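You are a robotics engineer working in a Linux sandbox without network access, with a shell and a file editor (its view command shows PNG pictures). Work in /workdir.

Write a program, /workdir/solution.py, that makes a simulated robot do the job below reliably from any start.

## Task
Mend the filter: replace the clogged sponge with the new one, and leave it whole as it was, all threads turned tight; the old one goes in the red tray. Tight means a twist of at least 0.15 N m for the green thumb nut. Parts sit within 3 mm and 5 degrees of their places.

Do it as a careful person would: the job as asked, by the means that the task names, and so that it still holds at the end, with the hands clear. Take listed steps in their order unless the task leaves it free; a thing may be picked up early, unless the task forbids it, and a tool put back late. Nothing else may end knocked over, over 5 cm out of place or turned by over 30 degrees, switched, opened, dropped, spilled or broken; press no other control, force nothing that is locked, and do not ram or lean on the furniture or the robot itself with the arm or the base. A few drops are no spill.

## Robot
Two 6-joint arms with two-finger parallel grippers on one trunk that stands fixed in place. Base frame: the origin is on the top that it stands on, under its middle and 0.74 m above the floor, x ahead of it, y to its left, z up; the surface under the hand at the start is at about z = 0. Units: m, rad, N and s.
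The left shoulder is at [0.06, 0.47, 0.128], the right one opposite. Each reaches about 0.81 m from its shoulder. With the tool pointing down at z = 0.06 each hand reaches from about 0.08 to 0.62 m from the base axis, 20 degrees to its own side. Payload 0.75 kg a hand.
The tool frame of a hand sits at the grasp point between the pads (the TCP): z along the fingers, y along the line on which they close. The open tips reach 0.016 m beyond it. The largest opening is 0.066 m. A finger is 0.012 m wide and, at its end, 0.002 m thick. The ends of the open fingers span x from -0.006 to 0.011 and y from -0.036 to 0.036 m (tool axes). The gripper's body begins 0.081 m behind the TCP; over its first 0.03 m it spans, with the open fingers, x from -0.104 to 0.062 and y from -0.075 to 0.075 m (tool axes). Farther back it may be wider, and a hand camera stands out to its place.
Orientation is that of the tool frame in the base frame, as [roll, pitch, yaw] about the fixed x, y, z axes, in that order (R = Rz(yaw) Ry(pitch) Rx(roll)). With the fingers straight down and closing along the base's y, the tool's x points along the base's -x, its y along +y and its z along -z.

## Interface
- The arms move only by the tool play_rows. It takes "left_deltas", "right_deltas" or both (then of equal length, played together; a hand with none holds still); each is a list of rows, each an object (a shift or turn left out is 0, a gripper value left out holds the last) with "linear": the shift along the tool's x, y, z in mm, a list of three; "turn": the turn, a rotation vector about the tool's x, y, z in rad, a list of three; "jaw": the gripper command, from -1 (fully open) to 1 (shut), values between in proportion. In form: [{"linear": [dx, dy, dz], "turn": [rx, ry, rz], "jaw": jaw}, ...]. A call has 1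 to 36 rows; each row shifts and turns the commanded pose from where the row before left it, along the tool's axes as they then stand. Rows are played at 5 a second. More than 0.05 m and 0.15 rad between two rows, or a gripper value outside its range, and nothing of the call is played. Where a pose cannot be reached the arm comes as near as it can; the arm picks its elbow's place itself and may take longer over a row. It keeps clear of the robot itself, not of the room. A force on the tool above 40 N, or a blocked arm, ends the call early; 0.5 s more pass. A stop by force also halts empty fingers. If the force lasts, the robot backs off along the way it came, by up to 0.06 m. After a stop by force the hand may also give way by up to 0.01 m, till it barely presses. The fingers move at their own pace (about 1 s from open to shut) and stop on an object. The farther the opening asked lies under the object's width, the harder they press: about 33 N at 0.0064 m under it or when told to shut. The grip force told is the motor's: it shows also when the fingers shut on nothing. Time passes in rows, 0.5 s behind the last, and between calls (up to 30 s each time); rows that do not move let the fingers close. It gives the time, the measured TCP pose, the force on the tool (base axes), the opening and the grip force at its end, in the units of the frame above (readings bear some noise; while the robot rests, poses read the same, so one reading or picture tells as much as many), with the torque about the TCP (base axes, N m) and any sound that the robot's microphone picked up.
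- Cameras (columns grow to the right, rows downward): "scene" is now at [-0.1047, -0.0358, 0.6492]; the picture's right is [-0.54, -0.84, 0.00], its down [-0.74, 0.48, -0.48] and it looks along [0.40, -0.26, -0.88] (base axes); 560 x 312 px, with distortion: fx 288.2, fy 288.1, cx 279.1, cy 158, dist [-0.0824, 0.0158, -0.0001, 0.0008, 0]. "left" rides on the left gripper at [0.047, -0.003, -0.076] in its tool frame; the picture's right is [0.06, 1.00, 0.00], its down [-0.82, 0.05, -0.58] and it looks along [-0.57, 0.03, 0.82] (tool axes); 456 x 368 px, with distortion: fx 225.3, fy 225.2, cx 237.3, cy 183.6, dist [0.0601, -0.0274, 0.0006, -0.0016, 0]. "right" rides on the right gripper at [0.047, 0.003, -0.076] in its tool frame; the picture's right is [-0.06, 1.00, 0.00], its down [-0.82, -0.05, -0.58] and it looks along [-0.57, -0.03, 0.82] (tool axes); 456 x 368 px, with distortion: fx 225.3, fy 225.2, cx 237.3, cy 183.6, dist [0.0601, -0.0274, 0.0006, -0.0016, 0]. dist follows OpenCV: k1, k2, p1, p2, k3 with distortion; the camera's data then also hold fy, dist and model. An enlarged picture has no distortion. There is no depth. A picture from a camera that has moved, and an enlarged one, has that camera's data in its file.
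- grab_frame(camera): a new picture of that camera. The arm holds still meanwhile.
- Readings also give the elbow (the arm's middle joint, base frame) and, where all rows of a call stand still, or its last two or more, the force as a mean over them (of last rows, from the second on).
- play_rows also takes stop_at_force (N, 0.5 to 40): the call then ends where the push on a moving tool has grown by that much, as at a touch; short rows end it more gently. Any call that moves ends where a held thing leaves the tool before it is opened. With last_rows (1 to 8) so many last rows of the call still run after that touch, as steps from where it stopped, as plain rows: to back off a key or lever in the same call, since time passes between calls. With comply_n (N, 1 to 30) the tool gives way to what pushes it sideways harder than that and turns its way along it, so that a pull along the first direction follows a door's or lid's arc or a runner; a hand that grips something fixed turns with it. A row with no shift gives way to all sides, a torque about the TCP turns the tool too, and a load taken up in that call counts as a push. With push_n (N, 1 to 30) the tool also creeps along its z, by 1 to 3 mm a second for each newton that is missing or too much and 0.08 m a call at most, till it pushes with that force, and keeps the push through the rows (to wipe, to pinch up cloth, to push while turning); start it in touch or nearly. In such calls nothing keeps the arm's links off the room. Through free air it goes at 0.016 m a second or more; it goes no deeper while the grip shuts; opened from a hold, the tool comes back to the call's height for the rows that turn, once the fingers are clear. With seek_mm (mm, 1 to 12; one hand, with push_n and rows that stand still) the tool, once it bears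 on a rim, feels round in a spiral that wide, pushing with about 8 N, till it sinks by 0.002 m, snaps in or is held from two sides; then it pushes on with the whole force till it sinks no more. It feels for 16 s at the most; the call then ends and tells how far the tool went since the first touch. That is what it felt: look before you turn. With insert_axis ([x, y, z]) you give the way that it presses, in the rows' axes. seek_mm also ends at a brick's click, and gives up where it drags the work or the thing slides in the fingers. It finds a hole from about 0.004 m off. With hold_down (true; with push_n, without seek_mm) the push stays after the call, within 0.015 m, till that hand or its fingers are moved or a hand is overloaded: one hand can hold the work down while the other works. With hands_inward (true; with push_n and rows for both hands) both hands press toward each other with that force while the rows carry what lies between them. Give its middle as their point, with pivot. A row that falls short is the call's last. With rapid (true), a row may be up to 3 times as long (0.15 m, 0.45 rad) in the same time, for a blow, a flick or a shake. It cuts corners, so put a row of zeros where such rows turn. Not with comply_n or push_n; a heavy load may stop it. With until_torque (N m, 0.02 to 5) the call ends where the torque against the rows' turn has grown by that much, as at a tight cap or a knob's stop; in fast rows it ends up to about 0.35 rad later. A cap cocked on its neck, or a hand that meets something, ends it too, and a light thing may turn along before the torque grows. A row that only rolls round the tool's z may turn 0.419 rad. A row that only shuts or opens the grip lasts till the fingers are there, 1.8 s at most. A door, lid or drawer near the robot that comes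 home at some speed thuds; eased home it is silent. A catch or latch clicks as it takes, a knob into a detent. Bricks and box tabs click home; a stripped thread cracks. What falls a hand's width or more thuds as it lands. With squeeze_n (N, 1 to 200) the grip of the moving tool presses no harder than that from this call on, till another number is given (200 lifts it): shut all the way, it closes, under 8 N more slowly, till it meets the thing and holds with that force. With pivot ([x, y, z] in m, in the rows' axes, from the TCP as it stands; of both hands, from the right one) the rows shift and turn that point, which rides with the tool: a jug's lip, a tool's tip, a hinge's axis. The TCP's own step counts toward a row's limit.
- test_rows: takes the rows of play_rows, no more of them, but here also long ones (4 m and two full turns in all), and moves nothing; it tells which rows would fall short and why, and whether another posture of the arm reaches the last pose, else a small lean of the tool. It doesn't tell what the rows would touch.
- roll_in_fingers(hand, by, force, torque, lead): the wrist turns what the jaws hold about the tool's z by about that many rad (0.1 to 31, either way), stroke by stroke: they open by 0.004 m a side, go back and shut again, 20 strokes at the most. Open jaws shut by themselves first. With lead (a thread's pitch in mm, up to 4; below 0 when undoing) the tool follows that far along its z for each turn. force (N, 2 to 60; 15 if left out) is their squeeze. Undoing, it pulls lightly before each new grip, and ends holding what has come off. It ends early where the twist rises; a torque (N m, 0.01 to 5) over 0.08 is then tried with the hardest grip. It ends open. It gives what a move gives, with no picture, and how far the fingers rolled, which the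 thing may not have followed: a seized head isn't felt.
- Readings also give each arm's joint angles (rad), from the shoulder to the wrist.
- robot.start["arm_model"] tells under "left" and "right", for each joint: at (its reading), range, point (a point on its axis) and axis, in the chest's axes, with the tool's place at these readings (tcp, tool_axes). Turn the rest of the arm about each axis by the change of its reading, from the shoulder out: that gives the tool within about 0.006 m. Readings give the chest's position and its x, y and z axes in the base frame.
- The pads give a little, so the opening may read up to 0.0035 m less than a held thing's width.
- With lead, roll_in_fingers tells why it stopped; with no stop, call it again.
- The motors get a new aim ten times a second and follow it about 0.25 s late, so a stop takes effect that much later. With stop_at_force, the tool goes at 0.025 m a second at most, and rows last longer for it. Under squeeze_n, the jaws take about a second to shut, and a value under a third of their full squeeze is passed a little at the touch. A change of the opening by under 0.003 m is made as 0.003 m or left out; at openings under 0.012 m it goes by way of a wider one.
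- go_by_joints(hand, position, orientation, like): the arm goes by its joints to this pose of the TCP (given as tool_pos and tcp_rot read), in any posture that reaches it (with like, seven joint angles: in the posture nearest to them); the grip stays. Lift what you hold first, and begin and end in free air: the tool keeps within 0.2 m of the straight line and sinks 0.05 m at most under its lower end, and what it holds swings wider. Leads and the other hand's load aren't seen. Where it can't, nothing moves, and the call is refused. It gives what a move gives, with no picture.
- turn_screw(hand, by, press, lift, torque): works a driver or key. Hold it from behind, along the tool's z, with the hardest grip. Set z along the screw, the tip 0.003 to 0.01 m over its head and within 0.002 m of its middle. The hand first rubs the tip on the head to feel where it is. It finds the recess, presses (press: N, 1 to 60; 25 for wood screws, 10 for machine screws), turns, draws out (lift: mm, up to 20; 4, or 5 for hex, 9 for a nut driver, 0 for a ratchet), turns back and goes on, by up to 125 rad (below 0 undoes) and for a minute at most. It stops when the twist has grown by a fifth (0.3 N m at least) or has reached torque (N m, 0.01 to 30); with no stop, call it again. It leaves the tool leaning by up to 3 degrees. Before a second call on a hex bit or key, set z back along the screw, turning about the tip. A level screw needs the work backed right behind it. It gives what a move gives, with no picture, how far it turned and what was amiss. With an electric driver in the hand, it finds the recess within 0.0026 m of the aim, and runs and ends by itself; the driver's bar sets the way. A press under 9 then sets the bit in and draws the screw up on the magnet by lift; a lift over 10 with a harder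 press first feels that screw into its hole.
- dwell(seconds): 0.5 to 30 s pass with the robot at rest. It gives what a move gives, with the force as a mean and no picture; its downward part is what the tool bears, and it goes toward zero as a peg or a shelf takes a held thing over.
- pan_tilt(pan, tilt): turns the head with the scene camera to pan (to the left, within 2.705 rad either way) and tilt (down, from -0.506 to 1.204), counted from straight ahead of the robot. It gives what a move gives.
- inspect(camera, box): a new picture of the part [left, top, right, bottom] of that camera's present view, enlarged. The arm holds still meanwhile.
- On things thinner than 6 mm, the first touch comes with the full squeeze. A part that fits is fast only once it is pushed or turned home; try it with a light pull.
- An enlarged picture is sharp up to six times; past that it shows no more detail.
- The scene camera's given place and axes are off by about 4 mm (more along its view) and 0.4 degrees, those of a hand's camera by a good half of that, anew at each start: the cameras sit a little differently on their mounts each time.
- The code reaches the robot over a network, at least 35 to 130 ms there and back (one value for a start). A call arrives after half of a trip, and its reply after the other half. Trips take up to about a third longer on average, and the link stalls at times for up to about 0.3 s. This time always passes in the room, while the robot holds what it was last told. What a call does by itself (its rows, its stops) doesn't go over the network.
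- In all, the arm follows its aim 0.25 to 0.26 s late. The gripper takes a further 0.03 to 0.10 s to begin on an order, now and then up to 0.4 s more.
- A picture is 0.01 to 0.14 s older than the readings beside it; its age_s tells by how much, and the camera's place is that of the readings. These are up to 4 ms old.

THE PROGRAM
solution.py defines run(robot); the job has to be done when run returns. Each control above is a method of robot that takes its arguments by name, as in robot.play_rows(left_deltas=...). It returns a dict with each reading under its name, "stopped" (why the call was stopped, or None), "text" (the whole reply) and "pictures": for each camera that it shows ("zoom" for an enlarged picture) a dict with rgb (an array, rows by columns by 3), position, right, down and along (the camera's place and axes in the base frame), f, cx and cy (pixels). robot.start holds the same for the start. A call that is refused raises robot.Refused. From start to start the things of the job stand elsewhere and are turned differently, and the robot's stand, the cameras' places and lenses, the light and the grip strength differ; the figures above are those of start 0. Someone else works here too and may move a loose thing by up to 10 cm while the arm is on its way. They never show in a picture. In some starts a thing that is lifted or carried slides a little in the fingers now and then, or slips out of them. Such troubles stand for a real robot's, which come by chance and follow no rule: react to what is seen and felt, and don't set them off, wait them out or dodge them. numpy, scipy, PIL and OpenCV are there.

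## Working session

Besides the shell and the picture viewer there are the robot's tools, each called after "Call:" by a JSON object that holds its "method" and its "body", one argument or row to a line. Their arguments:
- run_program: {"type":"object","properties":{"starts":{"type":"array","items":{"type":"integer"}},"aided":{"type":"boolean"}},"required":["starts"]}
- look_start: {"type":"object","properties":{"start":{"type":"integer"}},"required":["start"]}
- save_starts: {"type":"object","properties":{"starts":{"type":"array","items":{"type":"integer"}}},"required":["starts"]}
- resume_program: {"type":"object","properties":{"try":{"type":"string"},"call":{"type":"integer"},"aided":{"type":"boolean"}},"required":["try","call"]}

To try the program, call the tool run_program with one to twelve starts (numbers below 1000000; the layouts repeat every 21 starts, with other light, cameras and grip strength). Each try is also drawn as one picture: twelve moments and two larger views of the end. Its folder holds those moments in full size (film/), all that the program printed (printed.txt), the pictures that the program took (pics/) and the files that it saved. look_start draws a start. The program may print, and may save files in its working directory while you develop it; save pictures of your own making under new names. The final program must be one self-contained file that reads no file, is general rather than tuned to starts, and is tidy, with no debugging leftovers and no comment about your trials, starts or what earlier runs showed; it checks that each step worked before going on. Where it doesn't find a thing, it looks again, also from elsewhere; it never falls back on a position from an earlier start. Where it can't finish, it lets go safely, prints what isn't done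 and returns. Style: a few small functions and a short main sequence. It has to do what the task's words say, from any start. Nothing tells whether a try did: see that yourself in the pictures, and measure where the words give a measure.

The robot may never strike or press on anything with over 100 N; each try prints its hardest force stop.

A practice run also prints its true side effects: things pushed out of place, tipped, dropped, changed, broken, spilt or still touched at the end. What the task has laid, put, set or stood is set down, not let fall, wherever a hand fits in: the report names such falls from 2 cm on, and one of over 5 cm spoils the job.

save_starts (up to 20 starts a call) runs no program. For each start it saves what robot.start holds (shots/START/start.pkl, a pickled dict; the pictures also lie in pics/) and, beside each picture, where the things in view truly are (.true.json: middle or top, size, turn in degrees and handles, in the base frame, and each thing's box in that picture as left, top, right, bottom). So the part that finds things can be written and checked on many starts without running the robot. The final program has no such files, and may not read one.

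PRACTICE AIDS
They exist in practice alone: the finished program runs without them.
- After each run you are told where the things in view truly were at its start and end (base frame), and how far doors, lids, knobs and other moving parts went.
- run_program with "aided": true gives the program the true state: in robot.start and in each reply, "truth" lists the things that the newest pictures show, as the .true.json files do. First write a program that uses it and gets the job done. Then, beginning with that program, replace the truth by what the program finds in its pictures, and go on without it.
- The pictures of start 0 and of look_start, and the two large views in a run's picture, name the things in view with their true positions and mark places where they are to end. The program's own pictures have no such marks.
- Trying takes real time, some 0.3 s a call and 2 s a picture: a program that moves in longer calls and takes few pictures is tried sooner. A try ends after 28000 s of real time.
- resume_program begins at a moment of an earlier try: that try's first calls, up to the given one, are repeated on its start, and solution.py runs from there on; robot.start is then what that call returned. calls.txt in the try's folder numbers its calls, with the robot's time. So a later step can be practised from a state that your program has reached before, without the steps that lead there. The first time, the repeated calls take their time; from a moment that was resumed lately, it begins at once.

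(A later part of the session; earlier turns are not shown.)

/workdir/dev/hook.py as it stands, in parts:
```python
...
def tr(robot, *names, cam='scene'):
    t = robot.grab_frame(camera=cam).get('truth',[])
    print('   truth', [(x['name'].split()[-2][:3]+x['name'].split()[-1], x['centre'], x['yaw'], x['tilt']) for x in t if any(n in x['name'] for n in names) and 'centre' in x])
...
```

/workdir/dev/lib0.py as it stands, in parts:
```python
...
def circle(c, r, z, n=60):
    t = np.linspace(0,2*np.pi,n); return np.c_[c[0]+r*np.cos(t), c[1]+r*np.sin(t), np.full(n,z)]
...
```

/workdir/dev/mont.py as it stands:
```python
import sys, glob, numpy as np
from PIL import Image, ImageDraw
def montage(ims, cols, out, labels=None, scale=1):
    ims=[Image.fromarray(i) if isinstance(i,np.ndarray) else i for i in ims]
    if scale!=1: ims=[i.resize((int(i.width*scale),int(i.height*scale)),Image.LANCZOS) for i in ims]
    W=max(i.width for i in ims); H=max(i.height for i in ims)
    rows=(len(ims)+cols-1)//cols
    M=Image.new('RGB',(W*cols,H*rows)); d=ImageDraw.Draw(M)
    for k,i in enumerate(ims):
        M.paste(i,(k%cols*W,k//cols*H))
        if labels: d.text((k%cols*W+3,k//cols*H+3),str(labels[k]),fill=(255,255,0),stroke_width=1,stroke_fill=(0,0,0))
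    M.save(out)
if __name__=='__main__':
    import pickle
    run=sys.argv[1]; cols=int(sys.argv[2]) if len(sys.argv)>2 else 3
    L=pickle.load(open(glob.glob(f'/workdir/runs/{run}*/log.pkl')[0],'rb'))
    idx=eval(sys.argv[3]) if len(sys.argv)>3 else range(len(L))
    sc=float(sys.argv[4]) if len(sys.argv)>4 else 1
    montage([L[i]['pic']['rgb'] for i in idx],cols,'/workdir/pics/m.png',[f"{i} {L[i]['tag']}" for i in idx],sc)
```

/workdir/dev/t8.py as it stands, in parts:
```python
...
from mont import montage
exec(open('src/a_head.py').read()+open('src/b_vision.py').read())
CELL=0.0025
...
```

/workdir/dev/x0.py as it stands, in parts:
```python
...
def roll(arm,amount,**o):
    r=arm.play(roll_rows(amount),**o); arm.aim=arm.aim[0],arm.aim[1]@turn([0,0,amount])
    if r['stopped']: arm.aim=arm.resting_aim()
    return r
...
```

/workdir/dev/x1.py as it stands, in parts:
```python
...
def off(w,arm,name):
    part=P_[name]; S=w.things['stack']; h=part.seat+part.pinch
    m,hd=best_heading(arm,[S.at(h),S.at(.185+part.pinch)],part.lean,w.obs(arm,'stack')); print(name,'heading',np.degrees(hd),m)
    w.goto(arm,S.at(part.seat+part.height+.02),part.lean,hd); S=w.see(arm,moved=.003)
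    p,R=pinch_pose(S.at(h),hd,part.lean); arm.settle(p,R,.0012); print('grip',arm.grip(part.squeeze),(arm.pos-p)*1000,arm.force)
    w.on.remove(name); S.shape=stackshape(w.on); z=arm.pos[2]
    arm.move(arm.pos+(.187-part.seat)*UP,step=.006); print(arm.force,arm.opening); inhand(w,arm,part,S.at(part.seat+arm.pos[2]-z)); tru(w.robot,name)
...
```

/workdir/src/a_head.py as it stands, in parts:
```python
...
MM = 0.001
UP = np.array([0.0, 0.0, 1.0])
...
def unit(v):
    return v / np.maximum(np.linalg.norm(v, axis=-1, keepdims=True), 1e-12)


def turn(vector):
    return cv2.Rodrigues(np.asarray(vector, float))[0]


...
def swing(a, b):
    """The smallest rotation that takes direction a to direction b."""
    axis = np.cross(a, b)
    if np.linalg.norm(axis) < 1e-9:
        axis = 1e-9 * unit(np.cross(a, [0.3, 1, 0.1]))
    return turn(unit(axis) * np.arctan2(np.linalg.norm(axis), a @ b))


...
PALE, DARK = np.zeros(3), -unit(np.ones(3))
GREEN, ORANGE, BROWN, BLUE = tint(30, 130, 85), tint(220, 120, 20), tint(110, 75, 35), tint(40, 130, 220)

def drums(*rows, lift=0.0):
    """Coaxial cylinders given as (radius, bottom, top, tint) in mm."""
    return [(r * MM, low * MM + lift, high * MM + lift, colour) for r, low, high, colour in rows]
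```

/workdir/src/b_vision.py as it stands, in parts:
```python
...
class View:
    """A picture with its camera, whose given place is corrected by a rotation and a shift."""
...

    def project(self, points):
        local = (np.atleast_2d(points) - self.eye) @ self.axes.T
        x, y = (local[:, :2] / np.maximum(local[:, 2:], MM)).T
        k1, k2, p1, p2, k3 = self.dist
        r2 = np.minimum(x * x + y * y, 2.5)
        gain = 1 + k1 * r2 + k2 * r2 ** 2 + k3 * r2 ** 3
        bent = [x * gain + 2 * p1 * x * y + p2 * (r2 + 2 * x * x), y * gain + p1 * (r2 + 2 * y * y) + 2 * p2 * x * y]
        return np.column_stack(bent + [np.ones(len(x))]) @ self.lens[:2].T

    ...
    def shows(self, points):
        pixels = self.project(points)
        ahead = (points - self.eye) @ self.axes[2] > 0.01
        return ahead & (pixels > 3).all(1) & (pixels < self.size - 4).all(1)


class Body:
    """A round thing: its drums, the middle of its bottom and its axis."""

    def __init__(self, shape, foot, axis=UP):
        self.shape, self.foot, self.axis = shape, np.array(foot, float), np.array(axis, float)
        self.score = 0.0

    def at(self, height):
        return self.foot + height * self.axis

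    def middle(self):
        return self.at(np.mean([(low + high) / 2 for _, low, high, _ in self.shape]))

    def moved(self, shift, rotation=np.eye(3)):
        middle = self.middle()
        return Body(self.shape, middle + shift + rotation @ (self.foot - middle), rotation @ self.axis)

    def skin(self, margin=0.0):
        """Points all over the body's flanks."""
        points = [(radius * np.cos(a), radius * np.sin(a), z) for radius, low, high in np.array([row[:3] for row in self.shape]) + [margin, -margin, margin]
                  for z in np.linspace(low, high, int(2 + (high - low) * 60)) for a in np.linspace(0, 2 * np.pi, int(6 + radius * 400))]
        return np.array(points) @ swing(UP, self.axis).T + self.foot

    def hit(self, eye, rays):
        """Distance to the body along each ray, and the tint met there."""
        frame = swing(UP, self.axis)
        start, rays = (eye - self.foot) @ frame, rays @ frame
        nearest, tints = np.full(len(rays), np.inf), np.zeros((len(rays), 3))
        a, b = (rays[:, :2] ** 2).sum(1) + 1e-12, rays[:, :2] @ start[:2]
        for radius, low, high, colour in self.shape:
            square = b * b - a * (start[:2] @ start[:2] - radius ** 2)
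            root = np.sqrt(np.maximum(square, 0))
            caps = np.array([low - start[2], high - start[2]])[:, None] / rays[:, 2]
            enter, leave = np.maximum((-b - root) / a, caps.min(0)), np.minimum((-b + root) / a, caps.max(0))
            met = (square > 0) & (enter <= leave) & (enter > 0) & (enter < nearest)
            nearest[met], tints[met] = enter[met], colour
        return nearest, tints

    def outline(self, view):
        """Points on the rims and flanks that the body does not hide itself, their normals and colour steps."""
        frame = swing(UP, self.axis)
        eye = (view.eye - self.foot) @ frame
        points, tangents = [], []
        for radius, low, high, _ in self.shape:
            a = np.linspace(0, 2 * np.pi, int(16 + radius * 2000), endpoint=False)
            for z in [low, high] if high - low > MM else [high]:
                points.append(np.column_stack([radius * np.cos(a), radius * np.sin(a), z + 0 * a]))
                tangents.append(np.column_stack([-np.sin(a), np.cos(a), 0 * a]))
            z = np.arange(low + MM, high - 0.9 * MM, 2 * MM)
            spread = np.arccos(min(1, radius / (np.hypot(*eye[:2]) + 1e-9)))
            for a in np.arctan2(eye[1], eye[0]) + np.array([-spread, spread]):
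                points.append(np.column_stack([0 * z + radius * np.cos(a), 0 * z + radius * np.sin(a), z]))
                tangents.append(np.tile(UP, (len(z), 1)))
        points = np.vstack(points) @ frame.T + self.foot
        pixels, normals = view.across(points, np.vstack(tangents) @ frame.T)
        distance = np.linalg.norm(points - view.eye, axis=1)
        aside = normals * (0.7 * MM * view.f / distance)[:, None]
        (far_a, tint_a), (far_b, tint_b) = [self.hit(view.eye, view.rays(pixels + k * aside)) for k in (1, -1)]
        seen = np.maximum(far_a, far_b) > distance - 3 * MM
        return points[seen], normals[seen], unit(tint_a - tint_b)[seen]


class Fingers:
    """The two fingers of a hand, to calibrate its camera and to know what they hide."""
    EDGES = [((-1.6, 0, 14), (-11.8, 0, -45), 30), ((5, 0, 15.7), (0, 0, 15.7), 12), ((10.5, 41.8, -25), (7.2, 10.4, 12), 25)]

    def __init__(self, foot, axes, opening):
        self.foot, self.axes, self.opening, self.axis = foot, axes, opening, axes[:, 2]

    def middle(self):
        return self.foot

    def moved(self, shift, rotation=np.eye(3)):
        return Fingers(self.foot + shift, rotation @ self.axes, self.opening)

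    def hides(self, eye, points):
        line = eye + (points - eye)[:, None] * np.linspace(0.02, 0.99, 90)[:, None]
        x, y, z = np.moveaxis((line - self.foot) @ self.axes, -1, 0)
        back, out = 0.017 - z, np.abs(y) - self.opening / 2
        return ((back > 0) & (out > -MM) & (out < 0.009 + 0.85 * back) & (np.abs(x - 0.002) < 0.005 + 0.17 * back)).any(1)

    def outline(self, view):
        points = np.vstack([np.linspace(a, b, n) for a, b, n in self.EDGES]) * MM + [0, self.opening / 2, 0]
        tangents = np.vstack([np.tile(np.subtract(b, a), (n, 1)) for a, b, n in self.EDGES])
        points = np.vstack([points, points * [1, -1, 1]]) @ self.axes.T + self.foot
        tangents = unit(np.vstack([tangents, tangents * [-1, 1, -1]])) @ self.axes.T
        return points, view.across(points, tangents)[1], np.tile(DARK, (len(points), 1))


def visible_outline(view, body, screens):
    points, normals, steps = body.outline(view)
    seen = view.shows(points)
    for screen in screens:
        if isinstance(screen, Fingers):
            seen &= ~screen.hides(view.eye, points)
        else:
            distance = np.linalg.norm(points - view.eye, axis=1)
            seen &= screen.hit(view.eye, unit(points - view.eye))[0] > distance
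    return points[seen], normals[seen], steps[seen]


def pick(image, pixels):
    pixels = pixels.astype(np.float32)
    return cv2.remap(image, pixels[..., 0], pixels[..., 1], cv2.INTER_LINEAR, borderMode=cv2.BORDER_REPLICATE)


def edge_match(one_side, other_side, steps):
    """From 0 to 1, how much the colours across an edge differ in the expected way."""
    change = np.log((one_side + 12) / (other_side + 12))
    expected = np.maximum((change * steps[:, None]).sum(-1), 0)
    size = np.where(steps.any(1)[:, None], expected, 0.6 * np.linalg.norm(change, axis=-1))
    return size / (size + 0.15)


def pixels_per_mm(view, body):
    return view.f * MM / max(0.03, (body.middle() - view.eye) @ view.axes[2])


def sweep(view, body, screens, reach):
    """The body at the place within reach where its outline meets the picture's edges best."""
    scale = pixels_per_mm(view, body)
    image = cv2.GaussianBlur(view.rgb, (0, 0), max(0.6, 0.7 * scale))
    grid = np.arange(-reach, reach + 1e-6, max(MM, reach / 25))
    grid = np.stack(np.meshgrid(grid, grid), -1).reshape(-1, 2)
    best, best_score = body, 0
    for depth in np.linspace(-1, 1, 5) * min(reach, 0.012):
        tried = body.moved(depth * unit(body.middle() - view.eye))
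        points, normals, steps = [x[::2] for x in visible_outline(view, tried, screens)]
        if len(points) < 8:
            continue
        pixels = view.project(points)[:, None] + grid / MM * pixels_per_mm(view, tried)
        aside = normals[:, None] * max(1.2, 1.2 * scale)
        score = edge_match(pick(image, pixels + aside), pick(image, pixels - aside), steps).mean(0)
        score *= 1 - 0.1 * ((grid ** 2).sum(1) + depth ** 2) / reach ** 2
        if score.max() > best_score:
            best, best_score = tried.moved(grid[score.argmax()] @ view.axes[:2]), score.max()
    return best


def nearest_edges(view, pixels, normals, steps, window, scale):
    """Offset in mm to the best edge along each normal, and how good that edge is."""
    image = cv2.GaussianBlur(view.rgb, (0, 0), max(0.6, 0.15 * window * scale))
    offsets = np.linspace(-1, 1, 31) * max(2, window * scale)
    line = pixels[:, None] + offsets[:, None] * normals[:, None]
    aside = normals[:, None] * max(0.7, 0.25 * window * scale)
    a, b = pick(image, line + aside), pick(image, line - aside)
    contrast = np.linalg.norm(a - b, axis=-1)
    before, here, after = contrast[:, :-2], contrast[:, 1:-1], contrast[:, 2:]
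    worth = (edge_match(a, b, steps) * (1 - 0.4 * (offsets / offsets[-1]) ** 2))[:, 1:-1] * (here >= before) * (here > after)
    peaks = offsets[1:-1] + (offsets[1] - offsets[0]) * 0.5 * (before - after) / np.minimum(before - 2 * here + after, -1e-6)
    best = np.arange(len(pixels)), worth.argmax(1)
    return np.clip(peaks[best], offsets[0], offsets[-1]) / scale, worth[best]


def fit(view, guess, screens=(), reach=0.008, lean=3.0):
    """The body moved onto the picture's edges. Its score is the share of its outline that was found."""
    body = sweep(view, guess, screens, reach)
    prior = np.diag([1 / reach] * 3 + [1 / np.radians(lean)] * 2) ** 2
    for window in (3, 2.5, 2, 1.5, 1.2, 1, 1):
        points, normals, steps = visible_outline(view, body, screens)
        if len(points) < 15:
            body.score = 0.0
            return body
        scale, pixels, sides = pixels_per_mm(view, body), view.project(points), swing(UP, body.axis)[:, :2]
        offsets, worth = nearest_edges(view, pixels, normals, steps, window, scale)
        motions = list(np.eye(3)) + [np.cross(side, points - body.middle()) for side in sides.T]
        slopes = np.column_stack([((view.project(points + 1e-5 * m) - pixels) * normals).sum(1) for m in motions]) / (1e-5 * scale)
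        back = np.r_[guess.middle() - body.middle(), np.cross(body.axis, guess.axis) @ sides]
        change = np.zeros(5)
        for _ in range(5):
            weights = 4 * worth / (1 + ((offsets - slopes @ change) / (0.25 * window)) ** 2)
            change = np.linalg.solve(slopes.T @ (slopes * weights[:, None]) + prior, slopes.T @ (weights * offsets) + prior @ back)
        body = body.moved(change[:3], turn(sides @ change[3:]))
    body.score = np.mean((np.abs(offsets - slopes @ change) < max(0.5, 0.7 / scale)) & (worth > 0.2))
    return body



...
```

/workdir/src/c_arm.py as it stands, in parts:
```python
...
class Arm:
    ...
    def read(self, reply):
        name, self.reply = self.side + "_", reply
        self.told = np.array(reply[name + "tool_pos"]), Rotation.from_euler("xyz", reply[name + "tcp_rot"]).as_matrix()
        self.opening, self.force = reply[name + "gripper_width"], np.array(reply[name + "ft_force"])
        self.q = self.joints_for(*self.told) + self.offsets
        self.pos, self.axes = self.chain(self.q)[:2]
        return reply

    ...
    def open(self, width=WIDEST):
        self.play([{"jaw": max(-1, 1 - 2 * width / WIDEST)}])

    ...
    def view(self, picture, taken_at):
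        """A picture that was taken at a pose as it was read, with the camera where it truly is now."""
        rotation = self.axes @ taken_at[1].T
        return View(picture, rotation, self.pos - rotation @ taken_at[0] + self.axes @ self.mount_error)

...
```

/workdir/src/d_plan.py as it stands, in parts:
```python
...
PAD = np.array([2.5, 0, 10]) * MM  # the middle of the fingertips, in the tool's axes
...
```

View /workdir/pics/m.png

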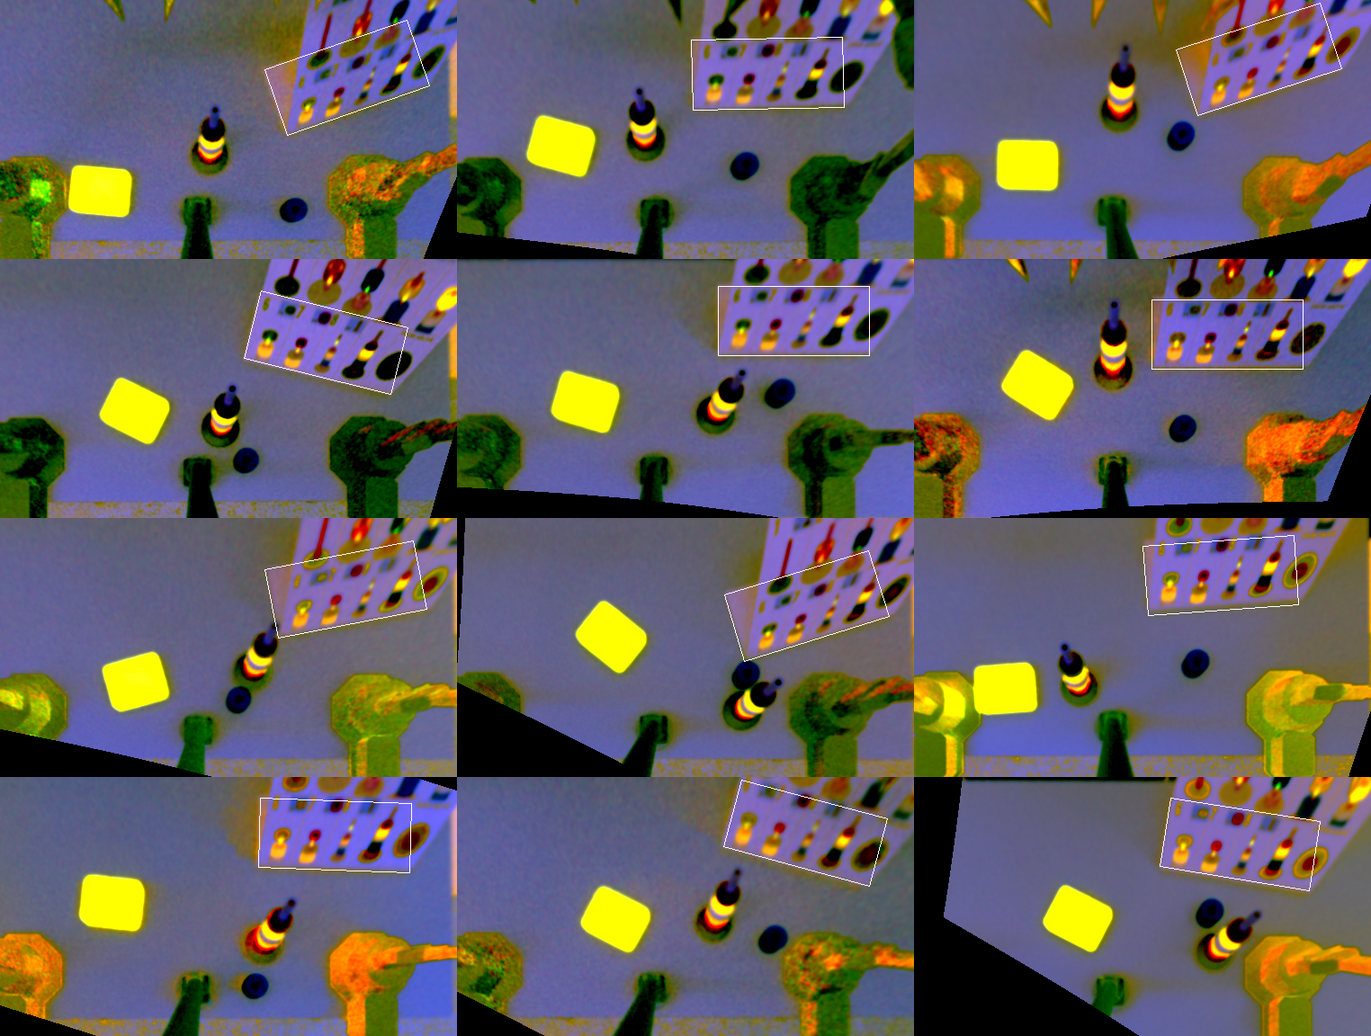

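```bash
cd /workdir; python - <<'EOF'
s=open('src/b_vision.py').read()
a=s.index('class Body:'); b=s.index('class Fingers:')
s=s[:a]+'''class Body:
    """A round thing: its drums, the middle of its bottom, its axis, and how a grip has squashed it."""

    def __init__(self, shape, foot, axis=UP, squash=np.eye(3)):
        self.shape, self.foot, self.axis, self.squash = shape, np.array(foot, float), np.array(axis, float), squash
        self.score = 0.0

    def at(self, height):
        return self.foot + height * self.axis

    def middle(self):
        return self.at(np.mean([(low + high) / 2 for _, low, high, _ in self.shape]))

    def frame(self):
        return self.squash @ swing(UP, self.axis)

    def moved(self, shift, rotation=np.eye(3), about=None):
        about = self.middle() if about is None else about
        return Body(self.shape, about + shift + rotation @ (self.foot - about), rotation @ self.axis, rotation @ self.squash @ rotation.T)

    def skin(self, margin=0.0):
        """Points all over the body's flanks."""
        points = [(radius * np.cos(a), radius * np.sin(a), z) for radius, low, high in np.array([row[:3] for row in self.shape]) + [margin, -margin, margin]
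                  for z in np.linspace(low, high, int(1.9 + (high - low) * 60)) for a in np.linspace(0, 2 * np.pi, int(6 + radius * 400))]
        return np.array(points) @ self.frame().T + self.foot

    def hit(self, eye, rays):
        """Distance to the body along each ray, and the tint met there."""
        inward = np.linalg.inv(self.frame())
        start, rays = inward @ (eye - self.foot), rays @ inward.T
        nearest, tints = np.full(len(rays), np.inf), np.zeros((len(rays), 3))
        a, b = (rays[:, :2] ** 2).sum(1) + 1e-12, rays[:, :2] @ start[:2]
        for radius, low, high, colour in self.shape:
            square = b * b - a * (start[:2] @ start[:2] - radius ** 2)
            root = np.sqrt(np.maximum(square, 0))
            caps = np.array([low - start[2], high - start[2]])[:, None] / (rays[:, 2] + 1e-12)
            enter, leave = np.maximum((-b - root) / a, caps.min(0)), np.minimum((-b + root) / a, caps.max(0))
            met = (square > 0) & (enter <= leave) & (enter > 0) & (enter < nearest)
            nearest[met], tints[met] = enter[met], colour
        return nearest, tints

    def hides(self, eye, points):
        return self.hit(eye, unit(points - eye))[0] < np.linalg.norm(points - eye, axis=1)

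    def outline(self, view):
        """Points on the rims and flanks that the body does not hide itself, their normals and colour steps."""
        frame = self.frame()
        eye = np.linalg.solve(frame, view.eye - self.foot)
        points, tangents = [], []
        for radius, low, high, _ in self.shape:
            a = np.linspace(0, 2 * np.pi, int(16 + radius * 2000), endpoint=False)
            for z in [low, high] if high - low > MM else [high]:
                points.append(np.column_stack([radius * np.cos(a), radius * np.sin(a), z + 0 * a]))
                tangents.append(np.column_stack([-np.sin(a), np.cos(a), 0 * a]))
            z = np.arange(low + MM, high - 0.9 * MM, 2 * MM)
            spread = np.arccos(min(1, radius / (np.hypot(*eye[:2]) + 1e-9)))
            for a in np.arctan2(eye[1], eye[0]) + np.array([-spread, spread]):
                points.append(np.column_stack([0 * z + radius * np.cos(a), 0 * z + radius * np.sin(a), z]))
                tangents.append(np.tile(UP, (len(z), 1)))
        points = np.vstack(points) @ frame.T + self.foot
        pixels, normals = view.across(points, np.vstack(tangents) @ frame.T)
        distance = np.linalg.norm(points - view.eye, axis=1)
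        aside = normals * (0.7 * MM * view.f / distance)[:, None]
        (far_a, tint_a), (far_b, tint_b) = [self.hit(view.eye, view.rays(pixels + k * aside)) for k in (1, -1)]
        seen = np.maximum(far_a, far_b) > distance - 3 * MM
        return points[seen], normals[seen], unit(tint_a - tint_b)[seen]


'''+s[b:]
a=s.index('def visible_outline'); b=s.index('def pick(')
s=s[:a]+'''def visible_outline(view, body, screens):
    points, normals, steps = body.outline(view)
    seen = view.shows(points)
    for screen in screens:
        seen &= ~screen.hides(view.eye, points)
    return points[seen], normals[seen], steps[seen]


'''+s[b:]
a=s.index('def sweep('); b=s.index('def nearest_edges(')
s=s[:a]+'''def agreement(view, body, screens, shifts, blur=0.7):
    """For each small shift of the body, how well its outline then meets the picture's edges."""
    points, normals, steps = [x[::2] for x in visible_outline(view, body, screens)]
    if len(points) < 8:
        return np.zeros(len(shifts))
    scale, pixels = pixels_per_mm(view, body), view.project(points)
    image = view.blurred(max(0.6, blur * scale))
    slopes = np.stack([view.project(points + MM * way) - pixels for way in np.eye(3)], 1) / MM
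    pixels, aside = pixels[:, None] + shifts @ slopes, normals[:, None] * max(1.2, 1.7 * blur * scale)
    return edge_match(pick(image, pixels + aside), pick(image, pixels - aside), steps).mean(0)


def square(reach, step):
    side = np.arange(-reach, reach + 1e-6, step)
    return np.stack(np.meshgrid(side, side), -1).reshape(-1, 2)


def sweep(view, body, screens, reach, height):
    """The body at the place within reach where its outline meets the picture's edges best."""
    sight = unit(body.middle() - view.eye)
    across = square(reach, max(MM, reach / 20)) @ swing(UP, sight)[:, :2].T
    shifts = np.vstack([across + depth * sight for depth in np.linspace(-1, 1, 5) * reach])
    unlikely = (shifts ** 2 / np.array([reach, reach, max(height, reach / 3)]) ** 2).sum(1)
    return body.moved(shifts[np.argmax(agreement(view, body, screens, shifts) * (1 - 0.1 * unlikely) - 1e-6 * unlikely)])


'''+s[b:]
s=s.replace("image = cv2.GaussianBlur(view.rgb, (0, 0), max(0.6, 0.15 * window * scale))","image = view.blurred(max(0.6, 0.15 * window * scale))")
s=s.replace('''    def project(self, points):''','''        self.blurs = {}

    def blurred(self, width):
        width = round(width, 1)
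        if width not in self.blurs:
            self.blurs[width] = cv2.GaussianBlur(self.rgb, (0, 0), width)
        return self.blurs[width]

    def project(self, points):''').replace('float)\n\n        self.blurs','float)\n        self.blurs')
a=s.index('def fit('); b=s.index('        points, normals, steps = visible_outline(view, body, screens)\n        if len(points) < 15')
s=s[:a]+'''def fit(view, guess, screens=(), reach=0.008, height=None, lean=3.0, rough=1.0):
    """The body moved onto the picture's edges; its score is the share of its outline that was found.

    The guess may be off by `reach`, in height by `height` and in lean by `lean` degrees; its outline is true to `rough` mm.
    """
    height = height or reach
    body = sweep(view, guess, screens, reach, height)
    prior = np.diag(1 / np.r_[reach, reach, height, np.radians([lean, lean])] ** 2)
    for window in np.maximum((3, 2.5, 2, 1.5, 1.2, 1, 1), rough):
'''+s[b:]
s=s.replace("< max(0.5, 0.7 / scale))","< max(0.5 * rough, 0.7 / scale))")
open('src/b_vision.py','w').write(s)
EOF
cat > dev/off.py <<'EOF'
import pickle,json,sys,glob,time
sys.path.insert(0,'/workdir/dev')
from mont import montage
exec(''.join(open(f).read() for f in sorted(glob.glob('/workdir/src/[a-y]_*.py'))))
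np.set_printoptions(precision=2,suppress=True,linewidth=200)
def mk(c,d):
    o=c.__new__(c); o.__dict__.update(d)
    if c is View: o.rgb=o.rgb.astype(np.float32); o.blurs={}
    if c is Body and not hasattr(o,'squash'): o.squash=np.eye(3)
    return o
def entry(run,i,_c={}):
    if run not in _c: _c[run]=pickle.load(open(glob.glob(f'/workdir/runs/{run}*/log.pkl')[0],'rb'))
    e=_c[run][i]; return mk(View,e['view']),mk(globals()[e['guess'][0]],e['guess'][1]),[mk(globals()[n],d) for n,d in e['screens']],mk(Body,e['body']),e['kw']
def overlay(view, body, screens=(),g=1):
    im=(255*(view.rgb/255)**g).astype(np.uint8).copy()
    P,N,D=visible_outline(view,body,screens)
    for u in view.project(P) if len(P) else []: cv2.circle(im,tuple((u*16).astype(int)),12,(255,0,255),-1,cv2.LINE_AA,4)
    return im
EOF
cat > dev/t9.py <<'EOF'
exec(open('dev/off.py').read())
ims=[]
for i in (10,13,14):
    v,g,sc,b,kw=entry('018',i); F=sc[0]; y=F.axes[:,1]; x=np.cross(UP,y)
    g=Body(g.shape,F.foot+F.axes@PAD-.022*UP)
    res=[]
    for dy in (-2,0,2,4):
      for sx in (1,1.05,1.1):
        g.squash=np.eye(3)+((F.opening+dy*MM)/.056-1)*np.outer(y,y)+(sx-1)*np.outer(x,x)
        b=fit(v,g,sc,reach=.005); res.append((round(b.score,2),dy,sx,b))
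    res.sort(key=lambda r:-r[0]); print(i,F.opening,[(r[:3],((r[3].foot-g.foot)@np.c_[x,y,UP]*1000).round(1)) for r in res[:3]]); ims.append(overlay(v,res[0][3],sc))
def basket(c,ri,rh,rr): return drums((28,0,26,c),(ri,26,26.05,DARK),(rh,26,26.1,c),(rr,26,26.15,DARK))
for i,c in ((4,ORANGE),(7,PALE),(17,PALE)):
    v,g,sc,b0,kw=entry('018',i); res=[]
    for ri in (24.5,25,25.5,26):
      for rh in (10,10.5,11,11.5):
        g.shape=basket(c,ri,rh,9); b=fit(v,g,sc,reach=.005); res.append((round(b.score,2),ri,rh,b))
    res.sort(key=lambda r:-r[0]); print(i,b0.foot*1000,[(r[:3],r[3].foot*1000) for r in res[:3]]); ims.append(overlay(v,res[0][3],sc))
montage(ims,3,'pics/m.png')
EOF
python dev/t9.py
```

```text
10 0.0442 [((np.float64(0.89), 4, 1.05), array([-4. , -1. , -6.1])), ((np.float64(0.88), 2, 1), array([-0.3, -1. , -4.8])), ((np.float64(0.86), 2, 1.05), array([-1.3, -0.9, -5. ]))]
13 0.0405 [((np.float64(0.85), 2, 1.05), array([-2.6,  0.6, -1.4])), ((np.float64(0.84), 2, 1), array([-1.5,  0.6, -1.3])), ((np.float64(0.84), 4, 1.1), array([-5.9,  0.5, -1.1]))]
14 0.035 [((np.float64(0.87), 2, 1), array([-3.3, -1. , -2. ])), ((np.float64(0.85), 2, 1.05), array([-4.5, -0.9, -2.2])), ((np.float64(0.83), 4, 1.1), array([-7.6, -1.2, -3.1]))]
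4 [255.13 -94.56 185.52] [((np.float64(0.88), 25, 11), array([255.17, -94.48, 185.37])), ((np.float64(0.86), 25, 10.5), array([255.21, -94.41, 185.05])), ((np.float64(0.86), 25, 11.5), array([255.23, -94.39, 184.74]))]
7 [256.95 -93.67 183.45] [((np.float64(0.72), 24.5, 10.5), array([256.62, -93.61, 185.15])), ((np.float64(0.72), 25, 11), array([256.68, -93.6 , 184.26])), ((np.float64(0.71), 24.5, 10), array([256.77, -93.55, 184.72]))]
17 [  12.36 -126.8    -2.76] [((np.float64(0.85), 25, 11), array([  12.45, -127.05,   -1.8 ])), ((np.float64(0.76), 25, 10.5), array([  12.38, -126.98,   -2.09])), ((np.float64(0.75), 24.5, 10.5), array([  12.44, -127.32,   -0.8 ]))]
```

View /workdir/pics/m.png

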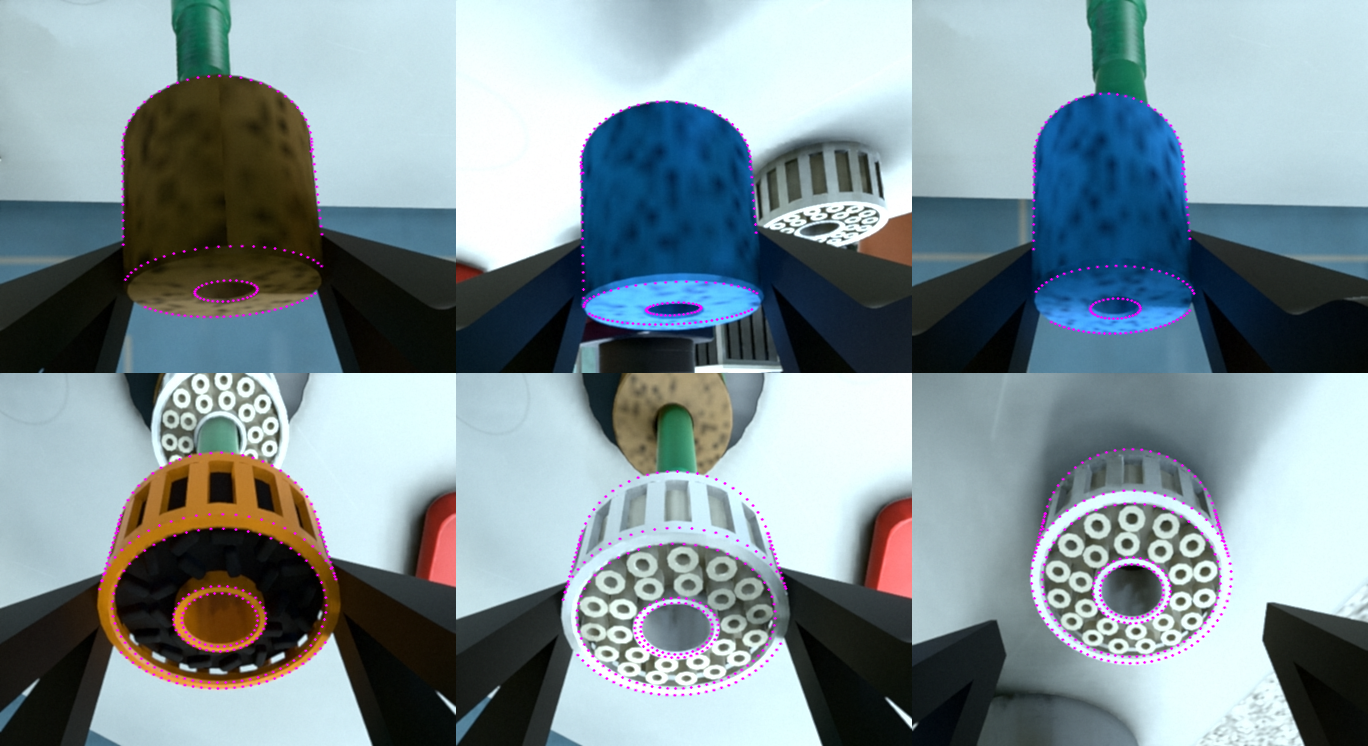

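```bash
cd /workdir; mv src/c_arm.py src/d_arm.py; mv src/d_plan.py src/e_plan.py
python - <<'EOF'
s=open('src/a_head.py').read()
s+='''

def basket(colour):
    return drums((28, 0, 26, colour), (25, 26, 26.05, DARK), (11, 26, 26.1, colour), (9, 26, 26.15, DARK))


def ring(radius, height, hole, colour):
    return drums((radius, 0, height, colour), (hole, height, height + 0.1, DARK))


class Part:
    """A part of the filter: how high it sits, how high and with what leans of the hand it is pinched, and how it is gripped."""

    def __init__(self, name, shape, seat, pinch, leans, width, soft=False, rough=1.0):
        self.name, self.shape, self.leans, self.soft, self.rough = name, shape, leans, soft, rough
        self.seat, self.pinch, self.width = seat * MM, pinch * MM, width * MM
        self.height = max(high for _, _, high, _ in shape)

    def seated(self):
        return [(radius, low + self.seat, high + self.seat, colour) for radius, low, high, colour in self.shape]


OLD = Part("clogged sponge", ring(28, 35, 9, BROWN), 46, 20, (45, 55), 56, soft=True)
NEW = Part("new sponge", ring(28, 35, 9, BLUE), 46, 20, (45, 55), 56, soft=True)
WHITE = Part("white basket", basket(PALE), 81, 15, (15, 30), 56)
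CARBON = Part("orange basket", basket(ORANGE), 107, 15, (15, 30), 56)
COVER = Part("cover", ring(29, 10, 9, DARK), 133, 8, (15, 30), 58)
NUT = Part("thumb nut", ring(17, 14, 7.5, GREEN), 143, 9, (0,), 37, rough=2.5)
PIPE = Part("outlet pipe", drums((11, 0, 12, PALE), (9, 16, 50, PALE), (6, 50, 50.1, DARK)), 161, 29, (15, 30), 18)
STAND = drums((53, 0, 8, DARK), (7, 46, 160, GREEN), (6.3, 160, 170.5, GREEN), (4.4, 172, 172.1, DARK))
GRAVEL = drums((28, 20, 46, GREEN))
ROD_TOP, THREAD_TOP, PITCH = 172 * MM, 153 * MM, 1.5 * MM
'''
s=s.replace('''def drums(*rows, lift=0.0):
    """Coaxial cylinders given as (radius, bottom, top, tint) in mm."""
    return [(r * MM, low * MM + lift, high * MM + lift, colour) for r, low, high, colour in rows]''','''def drums(*rows):
    """Coaxial cylinders given as (radius, bottom, top, tint) in mm."""
    return [(radius * MM, low * MM, high * MM, colour) for radius, low, high, colour in rows]''')
open('src/a_head.py','w').write(s)
EOF
cat > src/c_scene.py <<'EOF'


# ---------------------------------------------------------------- the table from above

CELL = 0.0025
TABLE = np.stack(np.meshgrid(np.arange(-0.1, 0.6, CELL), np.arange(-0.7, 0.7, CELL), indexing="ij"), -1)
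TRAY_SIZE, TRAY_FLOOR = np.array([0.148, 0.178]), 0.004


def plan(view, height=0.0):
    """The picture laid onto the table's cells, as log colours relative to the table's own; zero where it shows none."""
    points = np.dstack([TABLE, np.full(TABLE.shape[:2], height)]).reshape(-1, 3)
    colours = np.log(pick(view.blurred(0.7), view.project(points).reshape(TABLE.shape)) + 12)
    shown = view.shows(points).reshape(TABLE.shape[:2])
    middle = shown & (np.linalg.norm(TABLE - [0.22, 0], axis=2) < 0.28)
    return (colours - np.median(colours[middle], 0)) * shown[..., None]


def bare_spots(view):
    """Places where the picture shows nothing but table all around."""
    colours = plan(view)
    relief = np.linalg.norm(colours - cv2.blur(colours, (7, 7)), axis=2)
    bare = colours.any(2) & (np.linalg.norm(colours, axis=2) < 0.6) & (cv2.blur(relief, (7, 7)) < 0.07)
    wide = cv2.distanceTransform(bare.astype(np.uint8), cv2.DIST_L2, 5) * CELL > 0.035
    spots = TABLE[::6, ::6][wide[::6, ::6]]
    return np.column_stack([spots, np.zeros(len(spots))])


def block(middle, yaw, xs, ys, zs):
    """Points that fill a box which is turned about the upright."""
    sides = [np.linspace(low, high, int((high - low) / 0.02) + 2) for low, high in (xs, ys, zs)]
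    return np.stack(np.meshgrid(*sides), -1).reshape(-1, 3) @ turn([0, 0, yaw]).T + np.r_[middle[:2], 0]


def find_leaflet(view):
    """Points that fill the standing leaflet, found by its long bright lower edge with print behind it; None if not seen."""
    light, best = plan(view).mean(2), (0.03, None, None)
    for yaw in range(-60, 61, 2):
        warp = cv2.getRotationMatrix2D((light.shape[1] / 2, light.shape[0] / 2), yaw, 1) + [[0, 0, 50], [0, 0, 200]]
        image = cv2.warpAffine(light, warp, (light.shape[1] + 100, light.shape[0] + 400))
        edge = cv2.blur(np.clip((np.roll(image, -2, 0) - np.roll(image, 2, 0)) / 0.06, -1, 1), (168, 1))
        inked = cv2.blur((np.abs(image - cv2.blur(image, (15, 15))) > 0.12).astype(np.float32), (152, 30))
        score = edge * np.clip(np.roll(inked, -22, 0) - np.roll(inked, 17, 0), 0, 1)
        row, column = np.unravel_index(score.argmax(), score.shape)
        if score.max() > best[0]:
            best = score.max(), TABLE[0, 0] + CELL * (cv2.invertAffineTransform(warp) @ [column, row, 1])[::-1], -np.radians(yaw)
    if best[1] is None:
        return None
    return np.vstack([block(best[1], best[2], (0.45 * z - 0.005, 0.2 - 0.2 * z), (-0.22, 0.22), (z, z))[::2] for z in np.linspace(0, 0.27, 12)])


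def find_tray(view):
    """The middle and yaw of the red tray, or None if it is not seen whole."""
    colours = plan(view, 0.022)
    red = (colours[..., 0] - colours[..., 1] > 0.6) & (colours[..., 1] - colours[..., 2] < 0.35)
    outlines = cv2.findContours(cv2.morphologyEx(red.astype(np.uint8), cv2.MORPH_OPEN, np.ones((3, 3))), cv2.RETR_EXTERNAL, cv2.CHAIN_APPROX_NONE)[0]
    pieces = [outline for outline in outlines if cv2.contourArea(outline) * CELL ** 2 > 0.001]
    if not pieces:
        return None
    corners = TABLE[0, 0] + CELL * cv2.boxPoints(cv2.minAreaRect(np.vstack(pieces)))[:, ::-1]
    short, long = sorted(np.diff(corners[:3], axis=0), key=np.linalg.norm)
    if np.abs(np.linalg.norm([short, long], axis=1) - TRAY_SIZE).max() > 0.02:
        return None
    return np.r_[corners.mean(0), TRAY_FLOOR], np.arctan2(short[1], short[0])


def likely_places(view, body, screens, taken):
    """The body at the places on the table where it matches the picture best, with how well; none is near a taken point."""
    shifts, found = np.pad(square(0.04, 0.004), ((0, 0), (0, 1))), []
    for x, y in TABLE[22::33, 22::33].reshape(-1, 2):
        tried = body.moved(np.array([x, y, 0]) - body.middle() * [1, 1, 0])
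        if view.shows(tried.middle()[None])[0]:
            scores = agreement(view, tried, screens, shifts, blur=1.5)
            scores[cdist(tried.middle()[:2] + shifts[:, :2], taken[:, :2]).min(1) < 0.012] = 0
            found.append((scores.max(), tried.moved(shifts[scores.argmax()])))
    return found
EOF
cat > dev/t10.py <<'EOF'
exec(open('dev/off.py').read())
FULL=STAND+GRAVEL+[r for p in (OLD,WHITE,CARBON,COVER,NUT,PIPE) for r in p.seated()]
ims=[]
for s in range(20):
    st=pickle.load(open(f'shots/{s}/start.pkl','rb')); v=View(st['pictures']['scene'])
    T={t['name']:t for t in json.load(open(f'shots/{s}/pics/000_scene.true.json'))['things']}; t=T['leaflet']
    t0=time.time(); L=find_leaflet(v); tr=find_tray(v); t1=time.time()
    Rl=turn([0,0,np.radians(t['yaw'])]); loc=(L-[*t['centre'][:2],0])@Rl
    F=sorted(likely_places(v,Body(FULL,[0,0,0]),[],L),key=lambda f:-f[0]); t2=time.time()
    G=sorted(likely_places(v,Body(NEW.shape,[0,0,0]),[F[0][1]],np.vstack([L,F[0][1].skin()])),key=lambda f:-f[0])
    e=lambda F,n:[(round(float(a),2),int(np.linalg.norm(b.foot[:2]-T[n]['centre'][:2])*1000)) for a,b in F[:3]]
    print(s,'leaf',(loc.min(0)*1000).round()[:2],(loc.max(0)*1000).round()[:2],len(L),'tray',None if tr is None else ((tr[0]-T['tower scrap']['top'])*1000).round(),e(F,'filter stand'),e(G,'new sponge'),round(t1-t0,1),round(t2-t1,1))
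    im=v.rgb.astype(np.uint8).copy()
    for u in v.project(L[::3]): cv2.circle(im,tuple(u.astype(int)),0,(255,0,255),-1)
    for u in v.project(bare_spots(v)): cv2.circle(im,tuple(u.astype(int)),0,(0,160,0),-1)
    ims.append(im)
montage([ims[i] for i in (0,1,8,9,11,14)],3,'pics/m.png')
EOF
python dev/t10.py
```

```text
0 leaf [-219. -114.] [224.  99.] 2136 tray None [(0.72, 8), (0.43, 16), (0.36, 301)] [(0.76, 6), (0.63, 93), (0.43, 98)] 0.3 2.1
1 leaf [-211. -109.] [232. 103.] 2136 tray None [(0.72, 6), (0.72, 8), (0.4, 279)] [(0.76, 3), (0.42, 209), (0.39, 228)] 0.3 2.5
2 leaf [-215. -105.] [228. 107.] 2136 tray None [(0.73, 4), (0.7, 6), (0.38, 11)] [(0.76, 0), (0.47, 313), (0.35, 323)] 0.3 2.3
3 leaf [-211. -105.] [233. 108.] 2136 tray None [(0.75, 3), (0.39, 377), (0.38, 212)] [(0.78, 3), (0.65, 304), (0.54, 303)] 0.3 2.9
4 leaf [-202.  -98.] [238. 107.] 2136 tray None [(0.73, 2), (0.36, 145), (0.35, 491)] [(0.72, 6), (0.57, 50), (0.4, 125)] 0.3 2.1
5 leaf [-207. -106.] [236. 107.] 2136 tray None [(0.75, 4), (0.4, 138), (0.37, 135)] [(0.79, 6), (0.57, 12), (0.44, 230)] 0.3 2.8
6 leaf [-209. -107.] [231.  98.] 2136 tray None [(0.74, 4), (0.55, 7), (0.37, 290)] [(0.78, 0), (0.63, 6), (0.5, 222)] 0.3 2.7
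7 leaf [-226. -114.] [221. 106.] 2136 tray None [(0.75, 8), (0.36, 156), (0.34, 561)] [(0.81, 4), (0.48, 162), (0.41, 125)] 0.3 2.5
8 leaf [-214. -100.] [226. 104.] 2136 tray None [(0.75, 4), (0.73, 1), (0.4, 243)] [(0.8, 1), (0.49, 134), (0.41, 165)] 0.3 2.9
9 leaf [-207.  -98.] [233. 108.] 2136 tray None [(0.77, 4), (0.4, 292), (0.35, 351)] [(0.8, 4), (0.78, 6), (0.66, 315)] 0.3 2.5
10 leaf [-215. -102.] [225. 104.] 2136 tray None [(0.62, 1), (0.62, 4), (0.39, 28)] [(0.64, 57), (0.32, 506), (0.31, 600)] 0.3 2.2
11 leaf [-206. -109.] [237. 104.] 2136 tray None [(0.74, 4), (0.52, 11), (0.4, 637)] [(0.77, 4), (0.69, 3), (0.66, 163)] 0.3 2.7
12 leaf [-227. -100.] [217. 113.] 2136 tray None [(0.77, 3), (0.5, 9), (0.37, 162)] [(0.7, 5), (0.59, 1), (0.55, 40)] 0.3 2.4
13 leaf [-212. -116.] [232.  97.] 2136 tray None [(0.76, 8), (0.46, 192), (0.42, 19)] [(0.78, 2), (0.68, 289), (0.41, 297)] 0.3 2.0
14 leaf [-188. -106.] [255. 107.] 2136 tray None [(0.72, 2), (0.36, 27), (0.32, 238)] [(0.78, 1), (0.53, 72), (0.41, 12)] 0.3 2.2
15 leaf [-206.  -91.] [234. 114.] 2136 tray None [(0.74, 7), (0.34, 151), (0.34, 161)] [(0.79, 8), (0.5, 334), (0.39, 930)] 0.3 2.6
16 leaf [-219. -101.] [221. 104.] 2136 tray None [(0.75, 2), (0.38, 24), (0.36, 244)] [(0.8, 3), (0.63, 184), (0.39, 160)] 0.3 2.5
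17 leaf [-216.  -95.] [228. 117.] 2136 tray None [(0.74, 7), (0.38, 38), (0.35, 511)] [(0.77, 8), (0.71, 208), (0.41, 211)] 0.3 2.3
18 leaf [-229. -111.] [215. 102.] 2136 tray None [(0.72, 9), (0.35, 36), (0.33, 367)] [(0.76, 9), (0.41, 181), (0.39, 1029)] 0.3 2.5
19 leaf [-215.  -99.] [228. 114.] 2136 tray None [(0.77, 4), (0.37, 160), (0.36, 29)] [(0.79, 2), (0.5, 234), (0.4, 230)] 0.3 2.9
```

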